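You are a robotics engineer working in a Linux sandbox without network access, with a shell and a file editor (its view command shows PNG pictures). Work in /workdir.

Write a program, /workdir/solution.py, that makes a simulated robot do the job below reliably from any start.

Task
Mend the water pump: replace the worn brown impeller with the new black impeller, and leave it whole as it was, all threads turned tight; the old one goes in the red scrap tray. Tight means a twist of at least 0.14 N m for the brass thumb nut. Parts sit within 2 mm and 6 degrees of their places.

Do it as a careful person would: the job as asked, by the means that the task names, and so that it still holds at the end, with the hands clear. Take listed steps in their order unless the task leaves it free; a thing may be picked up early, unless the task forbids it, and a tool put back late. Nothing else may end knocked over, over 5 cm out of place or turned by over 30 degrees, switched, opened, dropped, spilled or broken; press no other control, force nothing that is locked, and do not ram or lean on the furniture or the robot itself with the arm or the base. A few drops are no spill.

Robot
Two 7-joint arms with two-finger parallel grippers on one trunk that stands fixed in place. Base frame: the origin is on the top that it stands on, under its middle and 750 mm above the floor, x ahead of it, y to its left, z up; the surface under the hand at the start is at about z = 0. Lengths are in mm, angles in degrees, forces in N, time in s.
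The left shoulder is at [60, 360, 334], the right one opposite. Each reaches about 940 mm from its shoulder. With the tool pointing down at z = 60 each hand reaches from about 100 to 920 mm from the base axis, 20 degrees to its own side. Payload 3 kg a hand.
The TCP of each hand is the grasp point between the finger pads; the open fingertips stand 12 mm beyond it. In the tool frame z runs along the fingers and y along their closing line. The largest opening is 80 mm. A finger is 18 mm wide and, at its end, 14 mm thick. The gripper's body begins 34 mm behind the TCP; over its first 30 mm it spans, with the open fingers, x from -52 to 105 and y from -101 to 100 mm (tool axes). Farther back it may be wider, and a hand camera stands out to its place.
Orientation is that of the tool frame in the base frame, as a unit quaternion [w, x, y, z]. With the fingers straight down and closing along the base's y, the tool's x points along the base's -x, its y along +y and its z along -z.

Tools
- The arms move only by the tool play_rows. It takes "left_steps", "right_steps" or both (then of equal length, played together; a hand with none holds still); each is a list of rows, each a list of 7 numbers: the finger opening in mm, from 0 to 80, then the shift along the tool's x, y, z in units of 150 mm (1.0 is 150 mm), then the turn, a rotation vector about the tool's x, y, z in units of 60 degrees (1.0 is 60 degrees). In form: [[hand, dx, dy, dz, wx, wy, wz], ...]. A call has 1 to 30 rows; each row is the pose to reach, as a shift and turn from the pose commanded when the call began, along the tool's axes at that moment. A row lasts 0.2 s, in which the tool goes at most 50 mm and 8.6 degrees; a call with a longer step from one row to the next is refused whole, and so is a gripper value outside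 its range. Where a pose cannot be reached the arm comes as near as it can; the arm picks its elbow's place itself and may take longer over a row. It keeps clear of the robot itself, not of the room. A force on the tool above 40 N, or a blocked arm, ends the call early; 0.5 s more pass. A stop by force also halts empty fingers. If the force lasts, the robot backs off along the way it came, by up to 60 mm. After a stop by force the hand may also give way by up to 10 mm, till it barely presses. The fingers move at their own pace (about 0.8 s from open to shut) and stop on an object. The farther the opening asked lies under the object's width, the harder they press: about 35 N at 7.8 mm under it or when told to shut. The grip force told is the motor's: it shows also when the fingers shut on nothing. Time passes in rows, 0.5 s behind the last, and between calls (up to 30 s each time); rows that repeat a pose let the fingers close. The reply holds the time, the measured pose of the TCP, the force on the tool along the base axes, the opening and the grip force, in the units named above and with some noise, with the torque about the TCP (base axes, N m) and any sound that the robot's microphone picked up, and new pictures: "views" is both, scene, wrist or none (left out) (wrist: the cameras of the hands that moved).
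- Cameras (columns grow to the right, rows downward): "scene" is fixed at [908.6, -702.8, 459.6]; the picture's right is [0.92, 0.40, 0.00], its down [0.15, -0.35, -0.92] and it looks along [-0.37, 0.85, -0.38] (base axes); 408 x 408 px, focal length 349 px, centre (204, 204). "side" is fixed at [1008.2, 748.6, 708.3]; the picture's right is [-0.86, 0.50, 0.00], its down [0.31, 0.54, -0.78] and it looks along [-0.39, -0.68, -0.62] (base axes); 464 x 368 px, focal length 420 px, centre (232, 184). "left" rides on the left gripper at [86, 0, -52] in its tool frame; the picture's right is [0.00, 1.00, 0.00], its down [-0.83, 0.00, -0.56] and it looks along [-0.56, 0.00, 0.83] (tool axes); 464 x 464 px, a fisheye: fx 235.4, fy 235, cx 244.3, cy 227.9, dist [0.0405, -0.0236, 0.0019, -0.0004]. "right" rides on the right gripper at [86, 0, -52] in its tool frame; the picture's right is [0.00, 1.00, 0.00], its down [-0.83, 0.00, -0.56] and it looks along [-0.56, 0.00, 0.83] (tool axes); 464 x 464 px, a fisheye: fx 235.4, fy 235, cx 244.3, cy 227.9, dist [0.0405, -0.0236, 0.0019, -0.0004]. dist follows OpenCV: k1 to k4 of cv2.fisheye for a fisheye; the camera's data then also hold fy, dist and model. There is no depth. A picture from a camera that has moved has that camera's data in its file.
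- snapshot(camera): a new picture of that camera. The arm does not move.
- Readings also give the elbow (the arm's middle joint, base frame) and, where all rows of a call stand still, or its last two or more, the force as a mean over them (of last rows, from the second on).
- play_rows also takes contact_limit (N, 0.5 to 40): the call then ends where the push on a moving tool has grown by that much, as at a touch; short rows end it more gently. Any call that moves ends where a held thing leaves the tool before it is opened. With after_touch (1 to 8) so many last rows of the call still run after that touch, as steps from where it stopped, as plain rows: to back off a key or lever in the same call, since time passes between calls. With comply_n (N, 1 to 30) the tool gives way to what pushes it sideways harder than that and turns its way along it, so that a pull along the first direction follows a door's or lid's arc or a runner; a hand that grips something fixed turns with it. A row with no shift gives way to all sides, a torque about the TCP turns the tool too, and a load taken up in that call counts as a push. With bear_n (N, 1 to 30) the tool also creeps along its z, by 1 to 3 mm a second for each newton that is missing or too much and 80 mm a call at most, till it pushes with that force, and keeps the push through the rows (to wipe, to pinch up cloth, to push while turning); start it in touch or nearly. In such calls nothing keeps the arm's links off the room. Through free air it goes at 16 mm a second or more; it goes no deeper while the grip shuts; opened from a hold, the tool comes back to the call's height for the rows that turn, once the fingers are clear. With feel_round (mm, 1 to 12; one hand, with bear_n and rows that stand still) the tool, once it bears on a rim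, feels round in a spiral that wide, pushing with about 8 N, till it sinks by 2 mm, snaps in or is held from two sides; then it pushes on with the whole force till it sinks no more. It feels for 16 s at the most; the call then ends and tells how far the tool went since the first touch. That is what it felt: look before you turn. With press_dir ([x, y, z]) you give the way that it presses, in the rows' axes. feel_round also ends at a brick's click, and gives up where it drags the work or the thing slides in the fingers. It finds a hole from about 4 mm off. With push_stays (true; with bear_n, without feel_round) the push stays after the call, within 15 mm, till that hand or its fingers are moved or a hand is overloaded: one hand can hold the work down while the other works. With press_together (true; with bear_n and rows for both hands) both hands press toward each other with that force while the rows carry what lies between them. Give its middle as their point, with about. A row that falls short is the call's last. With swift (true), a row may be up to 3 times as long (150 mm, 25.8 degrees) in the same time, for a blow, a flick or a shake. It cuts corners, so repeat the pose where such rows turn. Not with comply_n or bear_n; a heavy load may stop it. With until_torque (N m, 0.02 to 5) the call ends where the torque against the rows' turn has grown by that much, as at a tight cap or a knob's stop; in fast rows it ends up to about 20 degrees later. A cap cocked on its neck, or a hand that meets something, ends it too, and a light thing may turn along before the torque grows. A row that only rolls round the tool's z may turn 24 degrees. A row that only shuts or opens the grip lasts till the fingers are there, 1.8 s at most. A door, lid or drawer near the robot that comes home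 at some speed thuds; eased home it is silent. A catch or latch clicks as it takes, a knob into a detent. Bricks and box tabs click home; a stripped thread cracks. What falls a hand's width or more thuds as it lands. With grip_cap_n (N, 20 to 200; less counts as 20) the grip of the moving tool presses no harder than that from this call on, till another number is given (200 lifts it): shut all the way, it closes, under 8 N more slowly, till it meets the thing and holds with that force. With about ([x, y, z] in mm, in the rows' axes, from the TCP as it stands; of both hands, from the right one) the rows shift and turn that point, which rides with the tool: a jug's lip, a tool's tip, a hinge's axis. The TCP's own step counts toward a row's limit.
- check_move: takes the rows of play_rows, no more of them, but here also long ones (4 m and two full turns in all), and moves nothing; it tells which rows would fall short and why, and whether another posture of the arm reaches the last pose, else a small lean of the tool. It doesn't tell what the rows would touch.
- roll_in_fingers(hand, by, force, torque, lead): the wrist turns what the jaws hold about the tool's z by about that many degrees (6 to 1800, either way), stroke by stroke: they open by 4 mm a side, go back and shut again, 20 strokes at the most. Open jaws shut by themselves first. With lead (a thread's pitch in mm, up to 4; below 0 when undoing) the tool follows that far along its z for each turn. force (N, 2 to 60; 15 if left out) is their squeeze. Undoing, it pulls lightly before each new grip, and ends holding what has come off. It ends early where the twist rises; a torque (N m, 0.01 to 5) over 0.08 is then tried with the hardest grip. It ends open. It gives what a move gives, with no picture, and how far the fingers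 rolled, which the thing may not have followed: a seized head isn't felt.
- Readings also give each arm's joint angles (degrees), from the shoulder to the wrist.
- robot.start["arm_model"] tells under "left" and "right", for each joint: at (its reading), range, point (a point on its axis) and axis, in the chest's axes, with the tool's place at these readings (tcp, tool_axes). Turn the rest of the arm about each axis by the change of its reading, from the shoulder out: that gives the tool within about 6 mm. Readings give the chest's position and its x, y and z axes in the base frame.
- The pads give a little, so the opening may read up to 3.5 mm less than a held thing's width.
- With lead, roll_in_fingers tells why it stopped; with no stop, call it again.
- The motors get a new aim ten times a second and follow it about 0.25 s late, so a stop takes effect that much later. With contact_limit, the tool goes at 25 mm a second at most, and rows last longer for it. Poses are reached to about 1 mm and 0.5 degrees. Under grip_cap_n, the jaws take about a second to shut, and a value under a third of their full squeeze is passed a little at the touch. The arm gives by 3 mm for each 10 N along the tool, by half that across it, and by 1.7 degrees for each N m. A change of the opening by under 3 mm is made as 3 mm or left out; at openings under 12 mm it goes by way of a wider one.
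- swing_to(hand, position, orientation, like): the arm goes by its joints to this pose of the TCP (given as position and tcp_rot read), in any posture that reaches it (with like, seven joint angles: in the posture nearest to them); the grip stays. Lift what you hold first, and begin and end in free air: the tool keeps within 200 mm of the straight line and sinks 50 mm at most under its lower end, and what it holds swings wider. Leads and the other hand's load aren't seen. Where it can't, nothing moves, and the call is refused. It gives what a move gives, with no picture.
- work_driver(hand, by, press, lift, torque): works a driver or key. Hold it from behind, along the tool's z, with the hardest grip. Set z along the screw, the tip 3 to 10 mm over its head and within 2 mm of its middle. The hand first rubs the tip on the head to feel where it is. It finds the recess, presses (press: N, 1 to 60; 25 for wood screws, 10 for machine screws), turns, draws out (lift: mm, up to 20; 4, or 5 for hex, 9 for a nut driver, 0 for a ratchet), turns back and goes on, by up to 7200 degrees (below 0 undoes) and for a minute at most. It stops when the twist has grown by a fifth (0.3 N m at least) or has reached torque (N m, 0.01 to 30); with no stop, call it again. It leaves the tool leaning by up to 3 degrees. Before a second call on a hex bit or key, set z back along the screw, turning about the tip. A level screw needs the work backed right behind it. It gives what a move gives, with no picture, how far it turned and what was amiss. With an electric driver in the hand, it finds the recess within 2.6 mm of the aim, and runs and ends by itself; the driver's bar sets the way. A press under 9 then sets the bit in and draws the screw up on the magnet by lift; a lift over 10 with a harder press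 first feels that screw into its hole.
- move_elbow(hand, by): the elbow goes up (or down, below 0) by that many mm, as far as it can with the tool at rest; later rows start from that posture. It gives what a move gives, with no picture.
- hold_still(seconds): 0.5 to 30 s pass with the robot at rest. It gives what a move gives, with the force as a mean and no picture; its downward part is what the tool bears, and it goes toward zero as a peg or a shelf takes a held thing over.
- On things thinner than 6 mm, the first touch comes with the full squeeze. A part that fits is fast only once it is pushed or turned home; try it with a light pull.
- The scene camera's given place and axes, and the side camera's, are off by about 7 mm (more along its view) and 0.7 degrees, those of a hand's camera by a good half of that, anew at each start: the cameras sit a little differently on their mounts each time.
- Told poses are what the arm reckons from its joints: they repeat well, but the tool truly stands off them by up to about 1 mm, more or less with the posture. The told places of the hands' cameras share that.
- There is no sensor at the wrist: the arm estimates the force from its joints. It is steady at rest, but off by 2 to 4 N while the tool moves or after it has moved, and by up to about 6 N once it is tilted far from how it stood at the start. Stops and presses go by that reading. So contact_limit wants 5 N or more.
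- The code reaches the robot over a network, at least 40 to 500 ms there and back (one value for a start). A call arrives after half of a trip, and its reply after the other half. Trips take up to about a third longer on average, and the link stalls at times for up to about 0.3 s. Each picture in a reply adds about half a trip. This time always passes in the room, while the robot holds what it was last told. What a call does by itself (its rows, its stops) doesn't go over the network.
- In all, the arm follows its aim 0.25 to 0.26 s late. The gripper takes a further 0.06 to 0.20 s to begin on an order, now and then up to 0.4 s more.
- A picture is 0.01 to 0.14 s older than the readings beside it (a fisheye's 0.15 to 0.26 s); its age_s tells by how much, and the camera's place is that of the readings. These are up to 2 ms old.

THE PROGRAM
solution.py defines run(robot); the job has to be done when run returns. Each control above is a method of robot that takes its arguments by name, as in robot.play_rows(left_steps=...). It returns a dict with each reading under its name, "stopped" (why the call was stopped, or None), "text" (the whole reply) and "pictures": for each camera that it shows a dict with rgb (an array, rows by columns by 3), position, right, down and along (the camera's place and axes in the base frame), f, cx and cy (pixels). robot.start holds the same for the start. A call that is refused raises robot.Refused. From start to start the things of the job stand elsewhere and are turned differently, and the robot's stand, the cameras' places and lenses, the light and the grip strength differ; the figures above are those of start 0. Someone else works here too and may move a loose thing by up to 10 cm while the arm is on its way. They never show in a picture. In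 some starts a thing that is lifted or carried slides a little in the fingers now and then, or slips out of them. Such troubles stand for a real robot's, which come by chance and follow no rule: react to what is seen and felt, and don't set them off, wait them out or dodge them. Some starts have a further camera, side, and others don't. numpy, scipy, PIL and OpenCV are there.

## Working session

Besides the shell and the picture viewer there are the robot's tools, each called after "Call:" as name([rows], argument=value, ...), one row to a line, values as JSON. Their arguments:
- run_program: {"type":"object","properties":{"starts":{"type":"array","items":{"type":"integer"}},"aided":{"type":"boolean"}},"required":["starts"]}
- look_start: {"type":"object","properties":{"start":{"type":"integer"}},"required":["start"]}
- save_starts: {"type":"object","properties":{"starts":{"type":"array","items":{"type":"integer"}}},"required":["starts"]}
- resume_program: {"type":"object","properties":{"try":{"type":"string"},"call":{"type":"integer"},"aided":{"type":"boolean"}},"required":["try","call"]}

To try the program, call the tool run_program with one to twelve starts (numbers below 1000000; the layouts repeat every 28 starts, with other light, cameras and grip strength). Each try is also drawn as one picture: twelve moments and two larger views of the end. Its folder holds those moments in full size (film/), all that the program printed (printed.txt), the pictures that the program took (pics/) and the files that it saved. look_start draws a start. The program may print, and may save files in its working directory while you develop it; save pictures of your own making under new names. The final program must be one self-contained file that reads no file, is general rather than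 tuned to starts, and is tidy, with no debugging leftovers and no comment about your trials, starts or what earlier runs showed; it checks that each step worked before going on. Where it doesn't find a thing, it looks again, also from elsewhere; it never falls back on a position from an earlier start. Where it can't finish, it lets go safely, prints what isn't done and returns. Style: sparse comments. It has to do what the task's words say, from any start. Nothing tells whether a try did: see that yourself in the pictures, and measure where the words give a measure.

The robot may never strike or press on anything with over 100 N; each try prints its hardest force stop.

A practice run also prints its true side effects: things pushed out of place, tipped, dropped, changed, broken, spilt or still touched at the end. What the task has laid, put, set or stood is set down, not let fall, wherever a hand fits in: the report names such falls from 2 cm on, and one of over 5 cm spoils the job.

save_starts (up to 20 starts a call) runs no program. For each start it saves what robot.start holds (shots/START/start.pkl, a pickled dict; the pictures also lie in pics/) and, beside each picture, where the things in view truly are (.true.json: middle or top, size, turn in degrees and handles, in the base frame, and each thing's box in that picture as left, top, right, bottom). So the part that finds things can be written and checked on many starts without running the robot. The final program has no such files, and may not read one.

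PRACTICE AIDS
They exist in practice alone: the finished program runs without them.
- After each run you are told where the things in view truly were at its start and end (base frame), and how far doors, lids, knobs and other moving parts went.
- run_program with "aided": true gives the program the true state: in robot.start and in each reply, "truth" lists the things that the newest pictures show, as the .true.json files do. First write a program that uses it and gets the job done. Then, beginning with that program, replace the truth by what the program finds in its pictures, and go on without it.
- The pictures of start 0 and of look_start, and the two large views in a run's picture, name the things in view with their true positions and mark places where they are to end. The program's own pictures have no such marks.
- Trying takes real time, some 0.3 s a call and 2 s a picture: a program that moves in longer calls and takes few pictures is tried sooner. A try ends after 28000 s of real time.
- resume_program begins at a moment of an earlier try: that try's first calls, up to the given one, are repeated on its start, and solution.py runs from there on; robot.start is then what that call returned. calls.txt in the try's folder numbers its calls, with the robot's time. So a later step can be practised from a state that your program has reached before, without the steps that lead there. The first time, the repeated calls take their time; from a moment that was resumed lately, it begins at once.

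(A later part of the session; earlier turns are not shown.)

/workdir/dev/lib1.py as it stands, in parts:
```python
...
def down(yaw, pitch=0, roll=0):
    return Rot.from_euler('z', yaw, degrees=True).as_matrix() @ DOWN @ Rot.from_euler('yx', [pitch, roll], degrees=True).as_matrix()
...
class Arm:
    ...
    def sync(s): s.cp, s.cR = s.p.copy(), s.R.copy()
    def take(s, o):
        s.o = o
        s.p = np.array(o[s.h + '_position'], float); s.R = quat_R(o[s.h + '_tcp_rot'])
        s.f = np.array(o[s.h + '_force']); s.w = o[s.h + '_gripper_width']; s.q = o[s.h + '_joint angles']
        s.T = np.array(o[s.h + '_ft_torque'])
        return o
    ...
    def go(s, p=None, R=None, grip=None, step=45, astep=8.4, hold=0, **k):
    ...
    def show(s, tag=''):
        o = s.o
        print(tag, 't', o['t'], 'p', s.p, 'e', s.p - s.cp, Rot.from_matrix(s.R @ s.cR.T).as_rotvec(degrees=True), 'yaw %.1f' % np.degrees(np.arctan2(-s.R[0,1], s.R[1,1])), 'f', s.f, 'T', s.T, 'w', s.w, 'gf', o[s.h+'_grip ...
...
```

```bash
cd /workdir; ls runs; cat runs/006_start0/printed.txt; grep real runs/007*/printed.txt
```

```text
003_start0
004_start0
005_start0
006_start0
006_start28
high t 2.0 p [504.1 134.2 170.7] e [0.1 0.2 0.7] [-0.23  0.12  0.14] yaw -2.9 f [ 1.2  1.5 -0.1] T [-0.2   0.01  0.  ] w 30.0 gf 0.0 q7 54.5 []
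hold t 3.4 p [504.3 133.8 170.3] e [ 0.3 -0.2  0.3] [0.   0.   0.14] yaw -2.9 f [ 1.1  2.3 -0.4] T [-0.27  0.03 -0.02] w 30.0 gf 0.1 q7 54.4 []
[0.5, 0, 0] t 4.4 p [504.3 133.8 170.2] e [-0.2 -0.2  0.2] [0.   0.   0.14] yaw -2.9 f [ 1.1  2.1 -0.5] T [-0.26  0.04 -0.03] w 30.0 gf 0.0 q7 54.4 []
[0.5, 0, 0] t 5.5 p [505.2 134.2 170.1] e [0.2 0.2 0.1] [0.   0.   0.14] yaw -2.9 f [0.4 0.9 0.2] T [-0.13 -0.05 -0.03] w 30.0 gf 0.0 q7 54.4 []
[0.5, 0, 0] t 6.5 p [505.1 134.2 170.1] e [-0.4  0.2  0.1] [0.   0.   0.14] yaw -2.9 f [0.3 0.9 0.3] T [-0.15 -0.07 -0.03] w 30.0 gf 0.0 q7 54.4 []
[0.5, 0, 0] t 7.5 p [506.5 133.6 170.1] e [ 0.5 -0.4  0.1] [0.   0.   0.14] yaw -2.9 f [-1.2  1.4  1.4] T [-0.17 -0.19 -0.01] w 30.0 gf 0.2 q7 54.2 []
[-0.5, 0, 0] t 8.6 p [504.9 134.  169.9] e [-0.6  0.  -0.1] [0.   0.   0.14] yaw -2.9 f [ 0.6  1.2 -0.9] T [-0.11 -0.03 -0.03] w 30.0 gf 0.1 q7 54.4 []
[-0.5, 0, 0] t 9.6 p [505.1 134.  170.1] e [0.1 0.  0.1] [0.   0.   0.14] yaw -2.9 f [ 0.6  1.2 -0.8] T [-0.11 -0.04 -0.03] w 30.0 gf 0.1 q7 54.4 []
[-0.5, 0, 0] t 10.7 p [505.1 133.9 170.1] e [ 0.6 -0.1  0.1] [0.   0.   0.14] yaw -2.9 f [ 0.6  1.3 -0.8] T [-0.11 -0.04 -0.03] w 30.0 gf 0.0 q7 54.4 []
[-0.5, 0, 0] t 11.7 p [504.2 133.5 169.9] e [ 0.2 -0.5 -0.1] [0.   0.   0.14] yaw -2.9 f [-0.2  1.6  0.1] T [-0.12 -0.09 -0.06] w 30.0 gf 0.0 q7 54.4 []
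[0, 1, 0] t 12.7 p [504.  135.1 170.2] e [0.  0.1 0.2] [0.   0.   0.14] yaw -2.9 f [-1.1 -0.8 -1.3] T [ 0.1  -0.19 -0.06] w 30.0 gf 0.1 q7 54.5 []
[0, 1, 0] t 13.8 p [504.4 136.5 169.9] e [ 0.4  0.5 -0.1] [0.   0.   0.14] yaw -2.9 f [ 1.7  0.  -0.1] T [ 0.01  0.1  -0.02] w 30.0 gf 0.1 q7 54.6 []
[0, -1, 0] t 14.8 p [503.6 135.  169.7] e [-0.4  0.  -0.3] [0.   0.   0.14] yaw -2.9 f [ 0.7  1.  -0.6] T [-0.1   0.02 -0.04] w 30.0 gf 0.0 q7 54.5 []
[0, -1, 0] t 15.9 p [504.2 134.  169.7] e [ 0.2  0.  -0.3] [0.   0.   0.14] yaw -2.9 f [-0.8  1.1 -0.4] T [-0.16 -0.1  -0.05] w 30.0 gf 0.3 q7 54.4 []
[0, 0, -1] t 16.9 p [504.4 134.1 168.7] e [ 0.4  0.1 -0.3] [0.   0.   0.14] yaw -2.9 f [-0.4  2.4 -0.7] T [-0.28 -0.05 -0.04] w 30.0 gf 0.1 q7 54.5 []
[0, 0, -1] t 17.9 p [504.4 134.1 168.8] e [0.4 0.1 0.8] [0.   0.   0.14] yaw -2.9 f [-0.3  2.3 -0.6] T [-0.28 -0.04 -0.05] w 30.0 gf 0.1 q7 54.5 []
[0, 0, 1] t 19.0 p [504.3 134.  169. ] e [0.3 0.  0. ] [0.   0.   0.14] yaw -2.9 f [0.5 2.3 1.1] T [-0.29  0.1  -0.03] w 30.0 gf 0.1 q7 54.5 []
[0, 0, 1] t 20.0 p [504.1 134.1 170. ] e [0.1 0.1 0. ] [0.   0.   0.14] yaw -2.9 f [ 0.8 -0.2  0.1] T [-0.04  0.13 -0.06] w 30.0 gf 0.0 q7 54.4 []
[10, 0, 0] t 21.1 p [514.2 133.8 170.6] e [ 0.2 -0.2  0.6] [0.   0.   0.14] yaw -2.9 f [-0.9  1.7 -0.3] T [-0.19 -0.03  0.08] w 30.0 gf 0.1 q7 53.7 []
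[-10, 0, 0] t 22.2 p [504.1 134.1 169.9] e [ 0.1  0.1 -0.1] [0.   0.   0.14] yaw -2.9 f [-0.2  0.  -0.8] T [-0.07  0.01  0.02] w 30.0 gf 0.0 q7 54.5 []
[0, 10, 0] t 23.2 p [504.2 143.6 170.3] e [ 0.2 -0.4  0.3] [-0.11  0.    0.14] yaw -2.9 f [0.7 0.9 0.8] T [-0.12  0.1   0.05] w 30.0 gf 0.0 q7 55.0 []
[0, -10, 0] t 24.3 p [504.2 133.9 170. ] e [ 0.2 -0.1  0. ] [0.   0.   0.14] yaw -2.9 f [ 1.7  1.1 -0.9] T [-0.09  0.26  0.02] w 30.0 gf 0.1 q7 54.4 []
[0, 0, 10] t 25.3 p [504.2 133.9 179.9] e [ 0.2 -0.1 -0.1] [0.   0.   0.14] yaw -2.9 f [ 1.   0.2 -0.2] T [-0.02  0.07 -0.02] w 30.0 gf 0.1 q7 54.3 []
[0, 0, -10] t 26.4 p [504.7 134.2 170.4] e [0.7 0.2 0.4] [0.   0.   0.14] yaw -2.9 f [ 1.2  0.8 -1.9] T [-0.11  0.08  0.02] w 30.0 gf 0.0 q7 54.4 []
real 30.733651876449585
above t 28.4 p [504.3 134.2  89.7] e [ 0.3  0.2 -0.3] [0.   0.   0.29] yaw 47.3 f [0.2 0.4 0.2] T [-0.1   0.06  0.11] w 30.0 gf 0.1 q7 10.0 []
down t 29.6 p [504.9 134.   71.3] e [0.9 0.  0.3] [0.   0.   0.03] yaw 47.0 f [0.4 1.9 0.4] T [-0.3   0.09  0.04] w 30.0 gf 0.1 q7 10.4 []
     [504.0, 134.0, 59.0] 139.0 0
stroke 0 t 34.6 p [503.8 133.8  72.4] e [-0.2 -0.2 -0.4] [0.   0.   0.03] yaw 47.0 f [-3.6 -0.7 -1.9] T [-0.28  0.06  0.08] w 20.7 gf 34.8 q7 10.2 []
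   pull t 35.7 p [503.8 133.9  72.4] e [-0.2 -0.1 -3.4] [-0.11 -0.05  0.03] yaw 47.0 f [ -2.4   1.9 -10.4] T [-0.34 -0.03  0.13] w 20.7 gf 35.2 q7 10.3 []
 t 35.7 p [503.8 133.9  72.4] e [-0.2 -0.1 -3.4] [-0.11 -0.05  0.03] yaw 47.0 f [ -2.4   1.9 -10.4] T [-0.34 -0.03  0.13] w 20.7 gf 35.2 q7 10.3 []
     [504.0, 134.0, 60.0] -120.0 0
stroke 1 t 42.7 p [503.8 133.9  72.2] e [-0.2 -0.1 -0.9] [-0.15  0.06  0.39] yaw 47.4 f [-3.6 -2.4 -1.8] T [-0.02 -0.02 -0.06] w 19.8 gf 35.3 q7 9.9 []
   pull t 43.8 p [503.8 133.9  72.2] e [-0.2 -0.1 -3.9] [-0.11 -0.05  0.18] yaw 47.2 f [ 1.7  2.9 -9.7] T [-0.03 -0.01 -0.06] w 19.8 gf 35.0 q7 10.1 []
stroke 2 t 49.3 p [504.2 134.3  72.5] e [ 0.2  0.3 -0.9] [0.06 0.15 0.13] yaw 47.1 f [-0.2 -2.7 -1.6] T [0.11 0.04 0.04] w 19.8 gf 34.7 q7 9.7 []
   pull t 50.3 p [504.2 134.3  72.5] e [ 0.2  0.3 -3.9] [0.01 0.26 0.13] yaw 47.1 f [ 2.4  1.5 -9.1] T [0.13 0.08 0.01] w 19.8 gf 34.7 q7 9.7 []
stroke 3 t 55.8 p [503.5 133.5  72.8] e [-0.5 -0.5 -0.9] [-0.09  0.21  0.18] yaw 47.2 f [-0.8 -0.8  0.5] T [-0.19  0.2   0.08] w 20.7 gf 35.1 q7 9.5 []
   pull t 56.9 p [503.5 133.5  72.8] e [-0.5 -0.5 -3.9] [-0.09  0.21  0.18] yaw 47.2 f [-0.4  1.6 -8.4] T [-0.22  0.16  0.08] w 20.7 gf 34.8 q7 9.5 []
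 t 56.9 p [503.5 133.5  72.8] e [-0.5 -0.5 -3.9] [-0.09  0.21  0.18] yaw 47.2 f [-0.4  1.6 -8.4] T [-0.22  0.16  0.08] w 20.7 gf 34.8 q7 9.5 []
     [504.0, 134.0, 61.0] 169.0 0
stroke 4 t 63.7 p [503.9 134.   72.7] e [-0.1  0.  -1.3] [-0.01 -0.26  0.13] yaw 47.1 f [ 1.3  1.1 -7.2] T [-0.07  0.    0.11] w 21.0 gf 34.9 q7 9.8 []
   pull t 64.7 p [503.9 134.   72.7] e [-0.1  0.  -4.3] [-0.06 -0.15 -0.08] yaw 46.9 f [  3.2   3.3 -14. ] T [-0.05 -0.04  0.11] w 21.0 gf 35.1 q7 9.9 []
stroke 5 t 71.1 p [503.6 133.6  73. ] e [-0.4 -0.4 -1.3] [-0.15  0.06  0.13] yaw 47.1 f [-2.2 -0.4 -3. ] T [-0.15 -0.1  -0.02] w 21.0 gf 35.2 q7 9.4 []
   pull t 72.2 p [503.6 133.6  73. ] e [-0.4 -0.4 -4.3] [-0.09  0.21 -0.08] yaw 46.9 f [ -1.1   1.5 -11.6] T [-0.12 -0.08 -0.01] w 21.0 gf 34.7 q7 9.4 []
stroke 6 t 78.6 p [503.7 133.3  73.5] e [-0.3 -0.7 -1.1] [-0.21 -0.09  0.39] yaw 47.4 f [-3.9 -1.4 -2.1] T [-0.19 -0.03 -0.04] w 19.8 gf 35.0 q7 9.2 []
   pull t 79.7 p [503.7 133.3  73.5] e [-0.3 -0.7 -4.1] [-0.21 -0.09  0.18] yaw 47.2 f [ -2.7   1.  -10.6] T [-0.11 -0.02 -0.04] w 19.8 gf 34.6 q7 9.4 []
 t 79.7 p [503.7 133.3  73.5] e [-0.3 -0.7 -4.1] [-0.21 -0.09  0.18] yaw 47.2 f [ -2.7   1.  -10.6] T [-0.11 -0.02 -0.04] w 19.8 gf 34.6 q7 9.4 []
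     [504.0, 134.0, 61.0] 115.0 0
stroke 7 t 86.8 p [504.1 133.7  73.9] e [ 0.1 -0.3 -1. ] [-0.11 -0.05  0.03] yaw 47.0 f [-4.8 -0.2 -1.9] T [-0.24 -0.16  0.03] w 20.4 gf 34.6 q7 9.3 []
   pull t 87.8 p [504.  133.7  73.9] e [ 0.  -0.3 -4. ] [-0.05  0.11  0.18] yaw 47.2 f [-0.6  3.6 -9.5] T [-0.19 -0.19  0.06] w 20.4 gf 35.3 q7 9.2 []
stroke 8 t 93.7 p [503.8 133.5  74.3] e [-0.2 -0.5 -0.9] [-0.11 -0.05  0.03] yaw 47.0 f [-0.7 -0.1 -1.3] T [-0.09  0.21  0.01] w 21.0 gf 35.3 q7 9.3 []
   pull t 94.8 p [503.8 133.5  74.4] e [-0.2 -0.5 -3.8] [-0.15  0.06  0.03] yaw 47.0 f [-0.7 -0.2 -9.3] T [0.04 0.12 0.05] w 21.0 gf 34.7 q7 9.1 []
stroke 9 t 101.3 p [503.9 133.6  74.6] e [-0.1 -0.4 -0.9] [-0.16 -0.2   0.39] yaw 47.4 f [-3.2 -2.1 -2.5] T [-0.05  0.13 -0.02] w 21.0 gf 35.4 q7 9.0 []
   pull t 102.4 p [503.9 133.6  74.6] e [-0.1 -0.4 -3.9] [-0.05  0.11  0.18] yaw 47.2 f [-3.1 -1.1 -9.7] T [ 0.   -0.05 -0.07] w 21.0 gf 35.0 q7 9.0 []
 t 102.4 p [503.9 133.6  74.6] e [-0.1 -0.4 -3.9] [-0.05  0.11  0.18] yaw 47.2 f [-3.1 -1.1 -9.7] T [ 0.   -0.05 -0.07] w 21.0 gf 35.0 q7 9.0 []
     [504.0, 134.0, 62.0] 52.0 0
stroke 10 t 109.5 p [503.9 133.8  75.3] e [-0.1 -0.2 -0.5] [-0.2   0.16 -0.08] yaw 46.9 f [-2.1 -0.5 -0.3] T [-0.23  0.13  0.07] w 20.4 gf 35.1 q7 9.2 []
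   pull t 110.5 p [503.9 133.8  75.3] e [-0.1 -0.2 -3.5] [-0.2   0.16 -0.23] yaw 46.8 f [-1.1  1.  -8.7] T [-0.22  0.12  0.06] w 20.4 gf 34.9 q7 9.2 []
stroke 11 t 116.8 p [503.8 133.7  75.1] e [-0.2 -0.3 -1. ] [-0.26  0.01  0.18] yaw 47.2 f [-3.2 -2.8 -1.9] T [ 0.02  0.04 -0.04] w 19.8 gf 35.1 q7 9.0 []
   pull t 117.9 p [503.8 133.7  75.1] e [-0.2 -0.3 -4. ] [-0.14  0.32  0.13] yaw 47.1 f [-2.1 -1.4 -9.4] T [0.07 0.09 0.01] w 19.8 gf 34.9 q7 8.9 []
stroke 12 t 124.6 p [503.7 133.5  75.2] e [-0.3 -0.5 -1.2] [-0.26  0.01  0.18] yaw 47.2 f [-2.2  0.1 -5. ] T [-0.14  0.    0.09] w 20.7 gf 34.6 q7 8.9 []
   pull t 125.7 p [503.7 133.5  75.2] e [-0.3 -0.5 -4.2] [-0.2   0.16  0.13] yaw 47.1 f [ -1.9   1.2 -11.3] T [-0.1   0.05  0.1 ] w 20.7 gf 36.0 q7 9.0 []
 t 125.7 p [503.7 133.5  75.2] e [-0.3 -0.5 -4.2] [-0.2   0.16  0.13] yaw 47.1 f [ -1.9   1.2 -11.3] T [-0.1   0.05  0.1 ] w 20.7 gf 36.0 q7 9.0 []
     [504.0, 134.0, 63.0] -9.0 0
stroke 13 t 132.5 p [504.1 134.   75.6] e [ 0.1  0.  -1.1] [ 0.05 -0.11 -0.08] yaw 46.9 f [ 2.4  1.6 -1.9] T [-0.15  0.17  0.08] w 21.0 gf 34.8 q7 9.3 []
   pull t 133.5 p [504.1 134.   75.6] e [ 0.1  0.  -4.1] [ 0.05 -0.11 -0.08] yaw 46.9 f [ 4.6  4.3 -8.4] T [-0.13  0.14  0.07] w 21.0 gf 35.4 q7 9.3 []
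stroke 14 t 139.8 p [504.2 133.7  76.2] e [ 0.2 -0.3 -0.8] [0.   0.   0.18] yaw 47.2 f [ 0.5  0.5 -3.4] T [-0.02  0.02  0.06] w 20.7 gf 34.4 q7 8.8 []
   pull t 140.8 p [504.2 133.7  76.2] e [ 0.2 -0.3 -3.8] [0.   0.   0.03] yaw 47.0 f [ 2.6  2.6 -9.7] T [0.03 0.   0.06] w 20.7 gf 34.8 q7 9.0 []
stroke 15 t 146.4 p [504.1 133.6  76.3] e [ 0.1 -0.4 -1. ] [-0.01 -0.26  0.03] yaw 47.0 f [ 2.1 -0.5 -4.2] T [0.   0.23 0.  ] w 19.8 gf 35.7 q7 9.2 []
   pull t 147.5 p [504.1 133.6  76.3] e [ 0.1 -0.4 -4. ] [-0.01 -0.26 -0.23] yaw 46.8 f [  4.1   1.9 -10.4] T [0.04 0.19 0.  ] w 19.8 gf 35.0 q7 9.4 []
 t 147.5 p [504.1 133.6  76.3] e [ 0.1 -0.4 -4. ] [-0.01 -0.26 -0.23] yaw 46.8 f [  4.1   1.9 -10.4] T [0.04 0.19 0.  ] w 19.8 gf 35.0 q7 9.4 []
     [504.0, 134.0, 64.0] -66.0 0
real 304.8447976112366
free t 149.0 p [504.1 133.6  76.3] e [ 0.1 -0.4 -1. ] [-0.01 -0.26 -0.23] yaw 46.8 f [ 2.  -0.5 -4.6] T [-0.01  0.24 -0.01] w 19.8 gf 35.3 q7 9.4 []
     [504.0, 134.0, 64.0] -66.0 0
up t 150.9 p [501.4 132.5  87.2] e [ -2.6  -1.5 -10.1] [-0.26  0.01 -0.08] yaw 46.9 f [ 12.2  -9.3 -19.2] T [-1.08 -1.38 -0.07] w 20.1 gf 34.6 q7 9.1 []
     [504.0, 133.0, 64.0] -66.0 0
up t 152.7 p [503.6 132.5  91.4] e [0. 0. 0.] [0. 0. 0.] yaw 46.8 f [-1.1  1.4 -2.2] T [-0.29 -0.03  0.1 ] w 0.0 gf 27.3 q7 9.3 ['stopped in row 1 (right hand): the held thing left the tool; the commanded pose is now the measured one']
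     [504.0, 133.0, 64.0] -66.0 0
up t 155.2 p [564.  134.4 140.4] e [0.  0.4 0.4] [-0.11 -0.11 -0.23] yaw -0.2 f [-0.6  1.6 -0.3] T [-0.25 -0.03  0.04] w 0.0 gf 27.2 q7 46.9 []
     [504.0, 133.0, 64.0] -66.0 0grep: runs/007*/printed.txt: No such file or directory
```

```bash
cd /workdir; cat >> dev/lib1.py <<'E'
import builtins
_log = open('log.txt', 'w')
def print(*a, **k):
    builtins.print(*a, **k, file=_log, flush=True)
def find(o, key): return [t for t in o.get('truth', []) if key in t['name'] and 'centre' in t]
def wrap(a, c=0): return (a - c + 180) % 360 - 180 + c
E
cat > dev/e5.py <<'E'
def run(robot):
    a = Arm(robot, 'right')
    P = np.array(find(robot.start, 'housing')[0]['centre'])
    ns = [np.array(t['centre']) for t in find(robot.start, 'nut')]
    psi = [wrap(np.degrees(np.arctan2(*(n - P)[1::-1])), 70) for n in ns]
    k = int(np.argmin([abs(p - 40) for p in psi])); N = ns[k] * [1, 1, 0]; psi = psi[k]
    def snap(tag, key='nut'):
        a.show(tag); o = robot.snapshot(camera='right'); 
        for t in o.get('truth', []):
            if key in t['name'] and np.hypot(*(np.array(t['centre']) - N)[:2]) < 20: print('    ', t['centre'], t['yaw'], t['tilt'])
        return o
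    t0 = time.time()
    a.go(N + [0, 0, 150], down(psi - 48), grip=30); a.show('high')
    a.go(N + [0, 0, 90]); a.show('above')
    a.go(N + [0, 0, 71], step=10); snap('down')
    if P[1] > 100:
        for i in range(4):
            t0 = time.time()
            a.take(robot.roll_in_fingers(hand='right', by=-1800 if i else -360, force=20, lead=-1.0)); a.sync(); snap('rolled'); print('real', time.time() - t0)
            if a.w < 24 or a.o['stopped']: break
            a.go(R=down(psi - 48))
    else:
        for i in range(25):
            t0 = time.time()
            rows = []; z = 1.5 if i else 0; w = 0
            for s in range(2):
                if i or s:
                    rows += [[28, 0, 0, z, 0, 0, w]]
                    rows += [[28, 0, 0, z, 0, 0, w + 24 * j] for j in range(1, 5)]; w += 96
                rows += [[28, 0, 0, z - .28, 0, 0, w]]; z -= .28
                rows += [[14, 0, 0, z, 0, 0, w]]
                rows += [[14, 0, 0, z, 0, 0, w - 24 * j] for j in range(1, 5)]; w -= 96
            z0 = a.cp[2] - z
            rows += [[14, 0, 0, z - 1.5, 0, 0, w]]
            a.rows(rows); a.show('stroke %d' % (2 * i + 2)); print('real', time.time() - t0)
            if i % 4 == 0: snap('')
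            if i > 8 and a.p[2] - z0 > 1.0:
                z = a.p[2]
                a.rows([[14, 0, 0, -3, 0, 0, 0]]); a.show('   pull')
                if a.p[2] - z > 2: break
                a.rows([[14, 0, 0, 3, 0, 0, 0]])
    snap('free')
    a.go(a.cp + [0, 0, 20], step=10, grip=0, contact_limit=10); snap('up')
    a.go(a.cp + [0, 0, 40], step=10); snap('up')
    a.go(N + [60, 0, 140], down(0)); snap('up')
E
cat dev/lib1.py dev/e5.py > solution.py
```

```text
(no output)
```

Call:
run_program(starts=[0,2], aided=true)

```text
start 0: the program ran to its end; ended at 102 s after 16 calls; force stops 0; side effects: none; picture: runs/007_start0/film.png
truly, at the start (base frame, mm): water pump base middle [440.0, 137.0, 63.0], turned 139.0 degrees; black impeller middle [695.0, -199.0, 20.0], turned -130.0 degrees; cream pump housing middle [440.0, 137.0, 59.0], turned 139.0 degrees; blue slinger ring middle [440.0, 137.0, 81.0], turned 139.0 degrees; brass thumb nut middle [451.0, 74.0, 59.0], turned 139.0 degrees; brass thumb nut middle [376.0, 139.0, 59.0], turned 139.0 degrees; brass thumb nut middle [504.0, 134.0, 59.0], turned 139.0 degrees; brass thumb nut middle [428.0, 200.0, 59.0], turned 139.0 degrees; red scrap tray top [538.0, 387.0, 4.0], turned 91.0 degrees; red scrap tray middle [538.0, 387.0, 15.0], turned 91.0 degrees; pump board middle [445.0, -200.0, 5.0], turned 90.0 degrees; water pump leaflet middle [183.0, -18.0, 133.0], turned 88.0 degrees; used spark plug middle [426.0, 745.0, 45.0], turned 0.0 degrees; used spark plug middle [390.0, 745.0, 45.0], turned 0.0 degrees; spark plug block middle [426.0, 745.0, 15.0], turned 0.0 degrees; new part board middle [648.0, -199.0, 11.0], turned 88.0 degrees
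truly, at the end (base frame, mm): water pump base middle [418.0, 111.0, 63.0], turned 154.0 degrees; black impeller middle [695.0, -199.0, 20.0], turned -130.0 degrees; cream pump housing middle [418.0, 111.0, 59.0], turned 154.0 degrees; blue slinger ring middle [417.0, 110.0, 81.0], turned 156.0 degrees; brass thumb nut middle [446.0, 53.0, 59.0], turned 154.0 degrees; brass thumb nut middle [355.0, 96.0, 59.0], turned 154.0 degrees; brass thumb nut middle [480.0, 125.0, 61.0], turned -24.0 degrees; brass thumb nut middle [390.0, 168.0, 59.0], turned 154.0 degrees; red scrap tray top [538.0, 387.0, 4.0], turned 91.0 degrees; red scrap tray middle [538.0, 387.0, 15.0], turned 91.0 degrees; new part board middle [648.0, -199.0, 11.0], turned 88.0 degrees; pump board middle [445.0, -200.0, 5.0], turned 90.0 degrees; water pump leaflet middle [183.0, -18.0, 133.0], turned 88.0 degrees; used spark plug middle [426.0, 745.0, 45.0], turned 0.0 degrees; used spark plug middle [390.0, 745.0, 45.0], turned 0.0 degrees; spark plug block middle [426.0, 745.0, 15.0], turned 0.0 degrees

start 2: the program ran to its end; ended at 85 s after 25 calls; force stops 0; side effects: none; picture: runs/007_start2/film.png
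truly, at the start (base frame, mm): water pump base middle [456.0, 7.0, 63.0], turned 26.0 degrees; black impeller middle [697.0, -334.0, 20.0], turned 68.0 degrees; cream pump housing middle [456.0, 7.0, 59.0], turned 26.0 degrees; blue slinger ring middle [456.0, 7.0, 81.0], turned 26.0 degrees; brass thumb nut middle [394.0, 21.0, 59.0], turned 26.0 degrees; brass thumb nut middle [484.0, 64.0, 59.0], turned 26.0 degrees; brass thumb nut middle [429.0, -51.0, 59.0], turned 26.0 degrees; brass thumb nut middle [519.0, -7.0, 59.0], turned 26.0 degrees; red scrap tray top [563.0, 305.0, 4.0], turned 87.0 degrees; red scrap tray middle [563.0, 305.0, 15.0], turned 87.0 degrees; pump board middle [445.0, -300.0, 5.0], turned 90.0 degrees; new part board middle [645.0, -295.0, 11.0], turned 90.0 degrees
truly, at the end (base frame, mm): water pump base middle [456.0, 6.0, 63.0], turned 26.0 degrees; black impeller middle [697.0, -334.0, 20.0], turned 68.0 degrees; cream pump housing middle [456.0, 6.0, 59.0], turned 26.0 degrees; blue slinger ring middle [456.0, 6.0, 81.0], turned 26.0 degrees; brass thumb nut middle [394.0, 20.0, 59.0], turned 26.0 degrees; brass thumb nut middle [484.0, 64.0, 59.0], turned 26.0 degrees; brass thumb nut middle [429.0, -51.0, 59.0], turned 26.0 degrees; brass thumb nut middle [519.0, -8.0, 59.0], turned 26.0 degrees; red scrap tray top [563.0, 305.0, 4.0], turned 87.0 degrees; red scrap tray middle [563.0, 305.0, 15.0], turned 87.0 degrees; new part board middle [645.0, -295.0, 11.0], turned 90.0 degrees; pump board middle [445.0, -300.0, 5.0], turned 90.0 degrees; water pump leaflet middle [165.0, 13.0, 133.0], turned 89.0 degrees
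```

```bash
cd /workdir; for d in runs/007*; do echo $d; ls $d; cut -c1-330 $d/log.txt | sed 's/ e \[/ e[/; s/  */ /g' | tail -n 32; done
```

```text
runs/007_start0
calls.txt
film
film.png
log.txt
pics
printed.txt
solution.py
high t 2.2 p [504.4 133.6 150.2] e[ 0.4 -0.4 0.2] [-0.26 -0.01 -0.24] yaw -50.9 f [ 0.5 -0.4 0.2] T [-0.03 0.05 -0.05] w 30.0 gf 0.0 q7 101.1 []
above t 3.4 p [504.6 134.4 90.8] e[0.6 0.4 0.8] [-0.05 -0.1 0.01] yaw -50.7 f [ 1.6 0.1 -0.7] T [-0.1 0.1 0.02] w 30.0 gf 0.0 q7 101.2 []
down t 4.6 p [504. 134.2 71.3] e[0. 0.2 0.3] [-0.05 -0.1 0.01] yaw -50.7 f [0.7 1. 0.3] T [-0.13 0.12 0.01] w 30.0 gf 0.0 q7 101.3 []
 [504.0, 134.0, 59.0] 139.0 0
rolled t 56.1 p [492. 129.4 74.2] e[0. 0. 0.] [0. 0. 0.] yaw 26.9 f [ 0.1 0.6 -1.6] T [-0.08 0.02 -0.03] w 33.9 gf 0.1 q7 30.6 ['fingers rolled: -360.0', 'strokes: 7']
 [491.0, 129.0, 60.0] 153.0 0
real 148.60284447669983
rolled t 92.8 p [480.7 135.8 77.6] e[0. 0. 0.] [0. 0. 0.] yaw 91.0 f [-1.2 1.7 -1.5] T [-0.32 -0.17 -0.04] w 32.4 gf 0.0 q7 -24.9 ['fingers rolled: -182.0', 'strokes: 6', 'stopped: it turns too hard, or the strokes slip, at about 2.16 N m']
real 114.02633500099182
free t 92.8 p [480.7 135.8 77.6] e[0. 0. 0.] [0. 0. 0.] yaw 91.0 f [-1.2 1.7 -1.5] T [-0.32 -0.17 -0.04] w 32.4 gf 0.0 q7 -24.9 ['fingers rolled: -182.0', 'strokes: 6', 'stopped: it turns too hard, or the strokes slip, at about 2.16 N m']
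up t 95.4 p [480.3 133.8 79.1] e[0. 0. 0.] [0. 0. 0.] yaw 90.8 f [-0.7 -2.7 -1.1] T [-0.13 0.05 -0.1 ] w 19.2 gf 35.1 q7 -24.7 ["stopped in row 3 (right hand): the force on the tool changed by as much as was asked; the commanded pose now lies on the row's line, as far along as the tool got"]
up t 97.4 p [480.8 136. 115.7] e[0. 0. 0.] [0. 0. 0.] yaw 90.8 f [-0.5 2.1 0.5] T [-0.4 -0.04 -0.03] w 0.0 gf 24.8 q7 -25.8 ['stopped in row 4 (right hand): the held thing left the tool; the commanded pose is now the measured one']
up t 101.0 p [564.3 134.2 139.6] e[ 0.3 0.2 -0.4] [ 0.11 0.23 -0.11] yaw -0.1 f [ 1.5 0.8 -0.2] T [-0.23 0.13 0.01] w 0.0 gf 24.8 q7 48.5 []
runs/007_start2
calls.txt
film
film.png
log.txt
pics
printed.txt
solution.py
 [484.0, 64.0, 59.0] 26.0 0
stroke 4 t 18.1 p [485.9 30. 107.5] e[ 1.9 -34. 33.88] [-0.19 -0.28 -2.05] yaw 109.8 f [ 1.2 0. -1. ] T [-0.14 0.14 0.07] w 13.7 gf 0.1 q7 -50.1 []
real 9.9619779586792
stroke 6 t 24.9 p [486.7 29.9 107.9] e[ 2.7 -34.1 33.72] [ 0.16 0.03 -1.89] yaw 110.0 f [ 0.2 0.2 -0.3] T [-0.08 0.09 0.02] w 13.7 gf 0.0 q7 -50.7 []
real 9.817376136779785
stroke 8 t 31.7 p [486.2 29.9 108.6] e[ 2.2 -34.1 33.86] [ 0.25 -0.03 -1.89] yaw 110.0 f [ 0.9 0.5 -1.3] T [0.02 0.17 0.01] w 13.7 gf 0.0 q7 -51.3 []
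real 9.605206489562988
stroke 10 t 38.5 p [486.1 29.6 108.8] e[ 2.1 -34.4 33.5] [ 0. -0. -1.89] yaw 110.0 f [ 1.4 -0.1 -0.6] T [-0.04 0.28 0.21] w 14.1 gf 0.1 q7 -51.0 []
real 9.217740535736084
 t 38.5 p [486.1 29.6 108.8] e[ 2.1 -34.4 33.5] [ 0. -0. -1.89] yaw 110.0 f [ 1.4 -0.1 -0.6] T [-0.04 0.28 0.21] w 14.1 gf 0.1 q7 -51.0 []
 [484.0, 64.0, 59.0] 26.0 0
stroke 12 t 46.0 p [486.6 29.3 109.5] e[ 2.6 -34.7 33.64] [-0.13 -0.19 -2.21] yaw 109.6 f [ 1.2 0.3 -0.8] T [-0.06 0.09 0.04] w 14.1 gf 0.1 q7 -50.5 []
real 9.038214921951294
stroke 14 t 53.1 p [486.4 29.9 110.4] e[ 2.4 -34.1 33.98] [-0.1 -0.35 -2.3 ] yaw 109.5 f [ 0.9 0.4 -0.6] T [-0.04 0.09 0.08] w 14.1 gf 0.1 q7 -50.9 []
real 8.585396766662598
stroke 16 t 60.4 p [486.9 29.8 111.2] e[ 2.9 -34.2 34.22] [ 0.09 -0.06 -2.05] yaw 109.8 f [ 1. -1. -0.2] T [ 0.01 0.16 -0.02] w 14.1 gf 0.0 q7 -51.3 []
real 8.972532749176025
stroke 18 t 67.2 p [486.2 30.1 111.2] e[ 2.2 -33.9 33.66] [-0.19 -0.28 -2.14] yaw 109.7 f [ 1.2 -0.8 -0.2] T [0.05 0.23 0.02] w 14.1 gf 0.1 q7 -50.7 []
real 7.835065603256226
 t 67.2 p [486.2 30.1 111.2] e[ 2.2 -33.9 33.66] [-0.19 -0.28 -2.14] yaw 109.7 f [ 1.2 -0.8 -0.2] T [0.05 0.23 0.02] w 14.1 gf 0.1 q7 -50.7 []
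 [484.0, 64.0, 59.0] 26.0 0
stroke 20 t 74.9 p [486.2 29.9 112.2] e[ 2.2 -34.1 34.1] [-0.22 -0.13 -2.21] yaw 109.6 f [ 0.6 -0.8 -0.8] T [-0.12 0.17 0.02] w 14.1 gf 0.1 q7 -51.3 []
real 8.990353107452393
 pull t 76.0 p [486.2 29.9 115.3] e[ 2.2 -34.1 34.2] [-0.13 -0.19 -2.46] yaw 109.4 f [ 1.2 -0.7 -1.4] T [0. 0.26 0.11] w 14.1 gf 0.1 q7 -51.4 []
free t 76.0 p [486.2 29.9 115.3] e[ 2.2 -34.1 34.2] [-0.13 -0.19 -2.46] yaw 109.4 f [ 1.2 -0.7 -1.4] T [0. 0.26 0.11] w 14.1 gf 0.1 q7 -51.4 []
 [484.0, 64.0, 59.0] 26.0 0
up t 78.2 p [485.8 29.9 134.8] e[ 1.8 -34.1 33.7] [-0.13 -0.19 -1.89] yaw 110.0 f [0.2 0.1 0.1] T [-0.06 0.13 0.06] w 0.0 gf 26.3 q7 -53.1 []
 [484.0, 64.0, 59.0] 26.0 0
up t 80.4 p [486.3 30.1 174.9] e[ 2.3 -33.9 33.8] [-0.13 -0.19 -1.89] yaw 110.0 f [ 1.1 -0.5 -0.7] T [-0.04 0.22 0.11] w 0.0 gf 26.7 q7 -55.8 []
 [484.0, 64.0, 59.0] 26.0 0
up t 84.5 p [546.6 28.4 174.3] e[ 2.6 -35.6 34.3] [-0.11 0.23 -2.29] yaw -2.3 f [-0.1 0.5 0.4] T [-0.12 0.12 -0.02] w 0.0 gf 26.3 q7 45.9 []
 [484.0, 64.0, 59.0] 26.0 0
```

```bash
cd /workdir; head -5 runs/007_start2/log.txt | cut -c1-600; cat runs/007_start2/calls.txt | head -5
```

```text
high t 2.1 p [486.2  30.1 183.3] e [  2.2 -33.9  33.3] [-0.23 -0.03 -2.17] yaw 13.7 f [ 0.   1.6 -0.8] T [-0.22  0.05  0.1 ] w 30.0 gf 0.1 q7 33.8 ['right hand out of reach, approached as far as the arm can: row 7 (row 7: the arm would meet the other arm; short by 5.0 mm and 0.0 degrees)']
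above t 3.3 p [485.7  30.1 123.1] e [  1.7 -33.9  33.1] [-0.11 -0.02 -2.17] yaw 13.7 f [ 1.3  0.6 -0.4] T [-0.25  0.29  0.07] w 30.0 gf 0.1 q7 35.9 []
down t 4.6 p [486.9  29.9 104.9] e [  2.9 -34.1  33.9] [-0.1  -0.13 -2.17] yaw 13.7 f [ 0.4 -0.3  0.3] T [ 0.04 -0.06  0.04] w 30.0 gf 0.1 q7 36.5 []
     [484.0, 64.0, 59.0] 26.0 0
stroke 2 t 10.7 p [486.5  29.7 106.5] e [  2.5  -34.3   33.44] [-0.06 -0.09 -2.14] yaw 109.7 f [ 1.2  2.4 -0.6] T [-0.39  0.27  0.13] w 13.7 gf 0.0 q7 -50.5 []
1 2.1 s play_rows
2 3.3 s play_rows
3 4.6 s play_rows
4 4.9 s snapshot
5 10.7 s play_rows
```

```bash
cd /workdir; cat > dev/e6.py <<'E'
def run(robot):
    a = Arm(robot, 'right'); l = Arm(robot, 'left')
    l.go([450, 520, 380])
    P = np.array(find(robot.start, 'housing')[0]['centre'])
    ns = [np.array(t['centre']) for t in find(robot.start, 'nut')]
    psi = [wrap(np.degrees(np.arctan2(*(n - P)[1::-1])), 70) for n in ns]
    k = int(np.argmin([abs(p - 40) for p in psi])); N = ns[k] * [1, 1, 0]; psi = psi[k]
    def snap(tag, key='nut'):
        a.show(tag); o = robot.snapshot(camera='right'); 
        for t in o.get('truth', []):
            if key in t['name'] and np.hypot(*(np.array(t['centre']) - N)[:2]) < 20: print('    ', t['centre'], t['yaw'], t['tilt'])
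        return o
    a.go(N + [0, 0, 150], down(psi + 48), grip=30); a.show('high')
    a.go(N + [0, 0, 90]); a.show('above')
    a.go(N + [0, 0, 71], step=10); snap('down')
    if P[1] > 100:
        a.go(grip=0); a.go(hold=2); a.show('shut')
        for i in range(14):
            a.rows([[0, 0, 0, 0, 0, 0, 1.5 if i < 6 else 5]] * 3); a.show('tighten')
            if i % 3 == 2: snap('')
        a.go(grip=30); a.go(hold=2); snap('open')
        a.go(R=down(psi)); a.go(grip=0); a.go(hold=2); a.show('shut')
        for i in range(8):
            a.rows([[0, 0, 0, 0, 0, 0, -1.5]] * 3); a.show('loosen')
            if i % 3 == 2: snap('')
        a.go(hold=2); a.show('before')
        a.rows([[0, 0, 0, 0, 0, 0, 2 * j] for j in range(1, 25)], until_torque=0.25); snap('until')
        a.go(hold=2); a.show('after')
        return
    for i in range(18):
        t0 = time.time()
        rows = []; z = 0; w = 0
        for s in range(3):
            rows += [[28, 0, 0, z - .13, 0, 0, w]]
            rows += [[28, 0, 0, z - .13, 0, 0, w + 24 * j] for j in range(1, 5)]; w += 96
            rows += [[14, 0, 0, z - .26, 0, 0, w]]; z -= .26
            rows += [[14, 0, 0, z, 0, 0, w - 24 * j] for j in range(1, 5)]; w -= 96
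        a.rows(rows); snap('stroke %d' % (3 * i + 3)); print('real', time.time() - t0)
        if i > 3:
            z = a.p[2]
            a.rows([[14, 0, 0, -3, 0, 0, 0]]); a.show('   pull')
            if a.p[2] - z > 2: break
            a.rows([[14, 0, 0, 3, 0, 0, 0]])
    snap('free')
    z = a.cp[2]
    a.go(a.cp + [0, 0, 20], step=10, grip=0, contact_limit=10); snap('up')
    a.go(a.cp + [0, 0, 40], step=20); snap('up')
    a.go(N + [60, 0, 140], down(0)); snap('up')
    a.go(N + [0, 0, 140], down(psi + 48)); a.go(N + [0, 0, z + 5]); a.show('back')
    a.go(N + [0, 0, z - 8], step=2, contact_limit=6); snap('touch')
    a.go(hold=2); a.show('hold')
    a.rows([[14, 0, 0, 0, 0, 0, 24 * j] for j in range(1, 5)]); snap('first')
    for i in range(18):
        rows = []; z = 0; w = 0
        for s in range(3):
            rows += [[28, 0, 0, z + .13, 0, 0, w]]
            rows += [[28, 0, 0, z + .13, 0, 0, w - 24 * j] for j in range(1, 5)]; w -= 96
            rows += [[14, 0, 0, z + .26, 0, 0, w]]; z += .26
            rows += [[14, 0, 0, z, 0, 0, w + 24 * j] for j in range(1, 5)]; w += 96
        a.rows(rows, until_torque=0.25); snap('on %d' % (3 * i + 3))
        if a.o['stopped']: break
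    a.go(hold=2); a.show('hold')
E
cat dev/lib1.py dev/e6.py > solution.py
```

```text
(no output)
```

Call:
run_program(starts=[0,2], aided=true)

```text
start 0: the program ran to its end; ended at 57 s after 45 calls; force stops 0; side effects: pump nut2 is still touched; picture: runs/008_start0/film.png
truly, at the start (base frame, mm): water pump base middle [440.0, 137.0, 63.0], turned 139.0 degrees; black impeller middle [695.0, -199.0, 20.0], turned -130.0 degrees; cream pump housing middle [440.0, 137.0, 59.0], turned 139.0 degrees; blue slinger ring middle [440.0, 137.0, 81.0], turned 139.0 degrees; brass thumb nut middle [451.0, 74.0, 59.0], turned 139.0 degrees; brass thumb nut middle [376.0, 139.0, 59.0], turned 139.0 degrees; brass thumb nut middle [504.0, 134.0, 59.0], turned 139.0 degrees; brass thumb nut middle [428.0, 200.0, 59.0], turned 139.0 degrees; red scrap tray top [538.0, 387.0, 4.0], turned 91.0 degrees; red scrap tray middle [538.0, 387.0, 15.0], turned 91.0 degrees; pump board middle [445.0, -200.0, 5.0], turned 90.0 degrees; water pump leaflet middle [183.0, -18.0, 133.0], turned 88.0 degrees; used spark plug middle [426.0, 745.0, 45.0], turned 0.0 degrees; used spark plug middle [390.0, 745.0, 45.0], turned 0.0 degrees; spark plug block middle [426.0, 745.0, 15.0], turned 0.0 degrees; new part board middle [648.0, -199.0, 11.0], turned 88.0 degrees
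truly, at the end (base frame, mm): water pump base middle [440.0, 137.0, 63.0], turned 139.0 degrees; black impeller middle [695.0, -199.0, 20.0], turned -130.0 degrees; cream pump housing middle [440.0, 137.0, 59.0], turned 139.0 degrees; blue slinger ring middle [440.0, 137.0, 81.0], turned 139.0 degrees; brass thumb nut middle [451.0, 74.0, 59.0], turned 139.0 degrees; brass thumb nut middle [376.0, 139.0, 59.0], turned 139.0 degrees; brass thumb nut middle [504.0, 134.0, 59.0], turned 119.0 degrees; brass thumb nut middle [428.0, 200.0, 59.0], turned 139.0 degrees; red scrap tray top [538.0, 387.0, 4.0], turned 91.0 degrees; red scrap tray middle [538.0, 387.0, 15.0], turned 91.0 degrees; pump board middle [445.0, -200.0, 5.0], turned 90.0 degrees; water pump leaflet middle [183.0, -18.0, 133.0], turned 88.0 degrees; new part board middle [648.0, -199.0, 11.0], turned 88.0 degrees; used spark plug middle [426.0, 745.0, 45.0], turned 0.0 degrees; used spark plug middle [390.0, 745.0, 45.0], turned 0.0 degrees; spark plug block middle [426.0, 745.0, 15.0], turned 0.0 degrees

start 2: the program ran to its end; ended at 196 s after 57 calls; force stops 0; side effects: pump nut1 is still touched; picture: runs/008_start2/film.png
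truly, at the start (base frame, mm): water pump base middle [456.0, 7.0, 63.0], turned 26.0 degrees; black impeller middle [697.0, -334.0, 20.0], turned 68.0 degrees; cream pump housing middle [456.0, 7.0, 59.0], turned 26.0 degrees; blue slinger ring middle [456.0, 7.0, 81.0], turned 26.0 degrees; brass thumb nut middle [394.0, 21.0, 59.0], turned 26.0 degrees; brass thumb nut middle [484.0, 64.0, 59.0], turned 26.0 degrees; brass thumb nut middle [429.0, -51.0, 59.0], turned 26.0 degrees; brass thumb nut middle [519.0, -7.0, 59.0], turned 26.0 degrees; red scrap tray top [563.0, 305.0, 4.0], turned 87.0 degrees; red scrap tray middle [563.0, 305.0, 15.0], turned 87.0 degrees; pump board middle [445.0, -300.0, 5.0], turned 90.0 degrees; new part board middle [645.0, -295.0, 11.0], turned 90.0 degrees
truly, at the end (base frame, mm): water pump base middle [456.0, 7.0, 63.0], turned 26.0 degrees; black impeller middle [697.0, -334.0, 20.0], turned 68.0 degrees; cream pump housing middle [456.0, 7.0, 59.0], turned 26.0 degrees; blue slinger ring middle [457.0, 7.0, 81.0], turned 26.0 degrees; brass thumb nut middle [394.0, 21.0, 59.0], turned 26.0 degrees; brass thumb nut middle [484.0, 65.0, 61.0], turned -47.0 degrees; brass thumb nut middle [429.0, -51.0, 59.0], turned 26.0 degrees; brass thumb nut middle [519.0, -7.0, 59.0], turned 26.0 degrees; red scrap tray top [563.0, 305.0, 4.0], turned 87.0 degrees; red scrap tray middle [563.0, 305.0, 15.0], turned 87.0 degrees; water pump leaflet middle [165.0, 13.0, 133.0], turned 89.0 degrees; used spark plug middle [426.0, 645.0, 45.0], turned 0.0 degrees; used spark plug middle [390.0, 645.0, 45.0], turned 0.0 degrees; pump board middle [445.0, -300.0, 5.0], turned 90.0 degrees; spark plug block middle [426.0, 645.0, 15.0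], turned 0.0 degrees; new part board middle [645.0, -295.0, 11.0], turned 90.0 degrees
truly, parts that move: plug tester hood turns from 0 (shut) to 100 (open) degrees: -0 at the start, -0 to -0 on the way, -0 at the end
```

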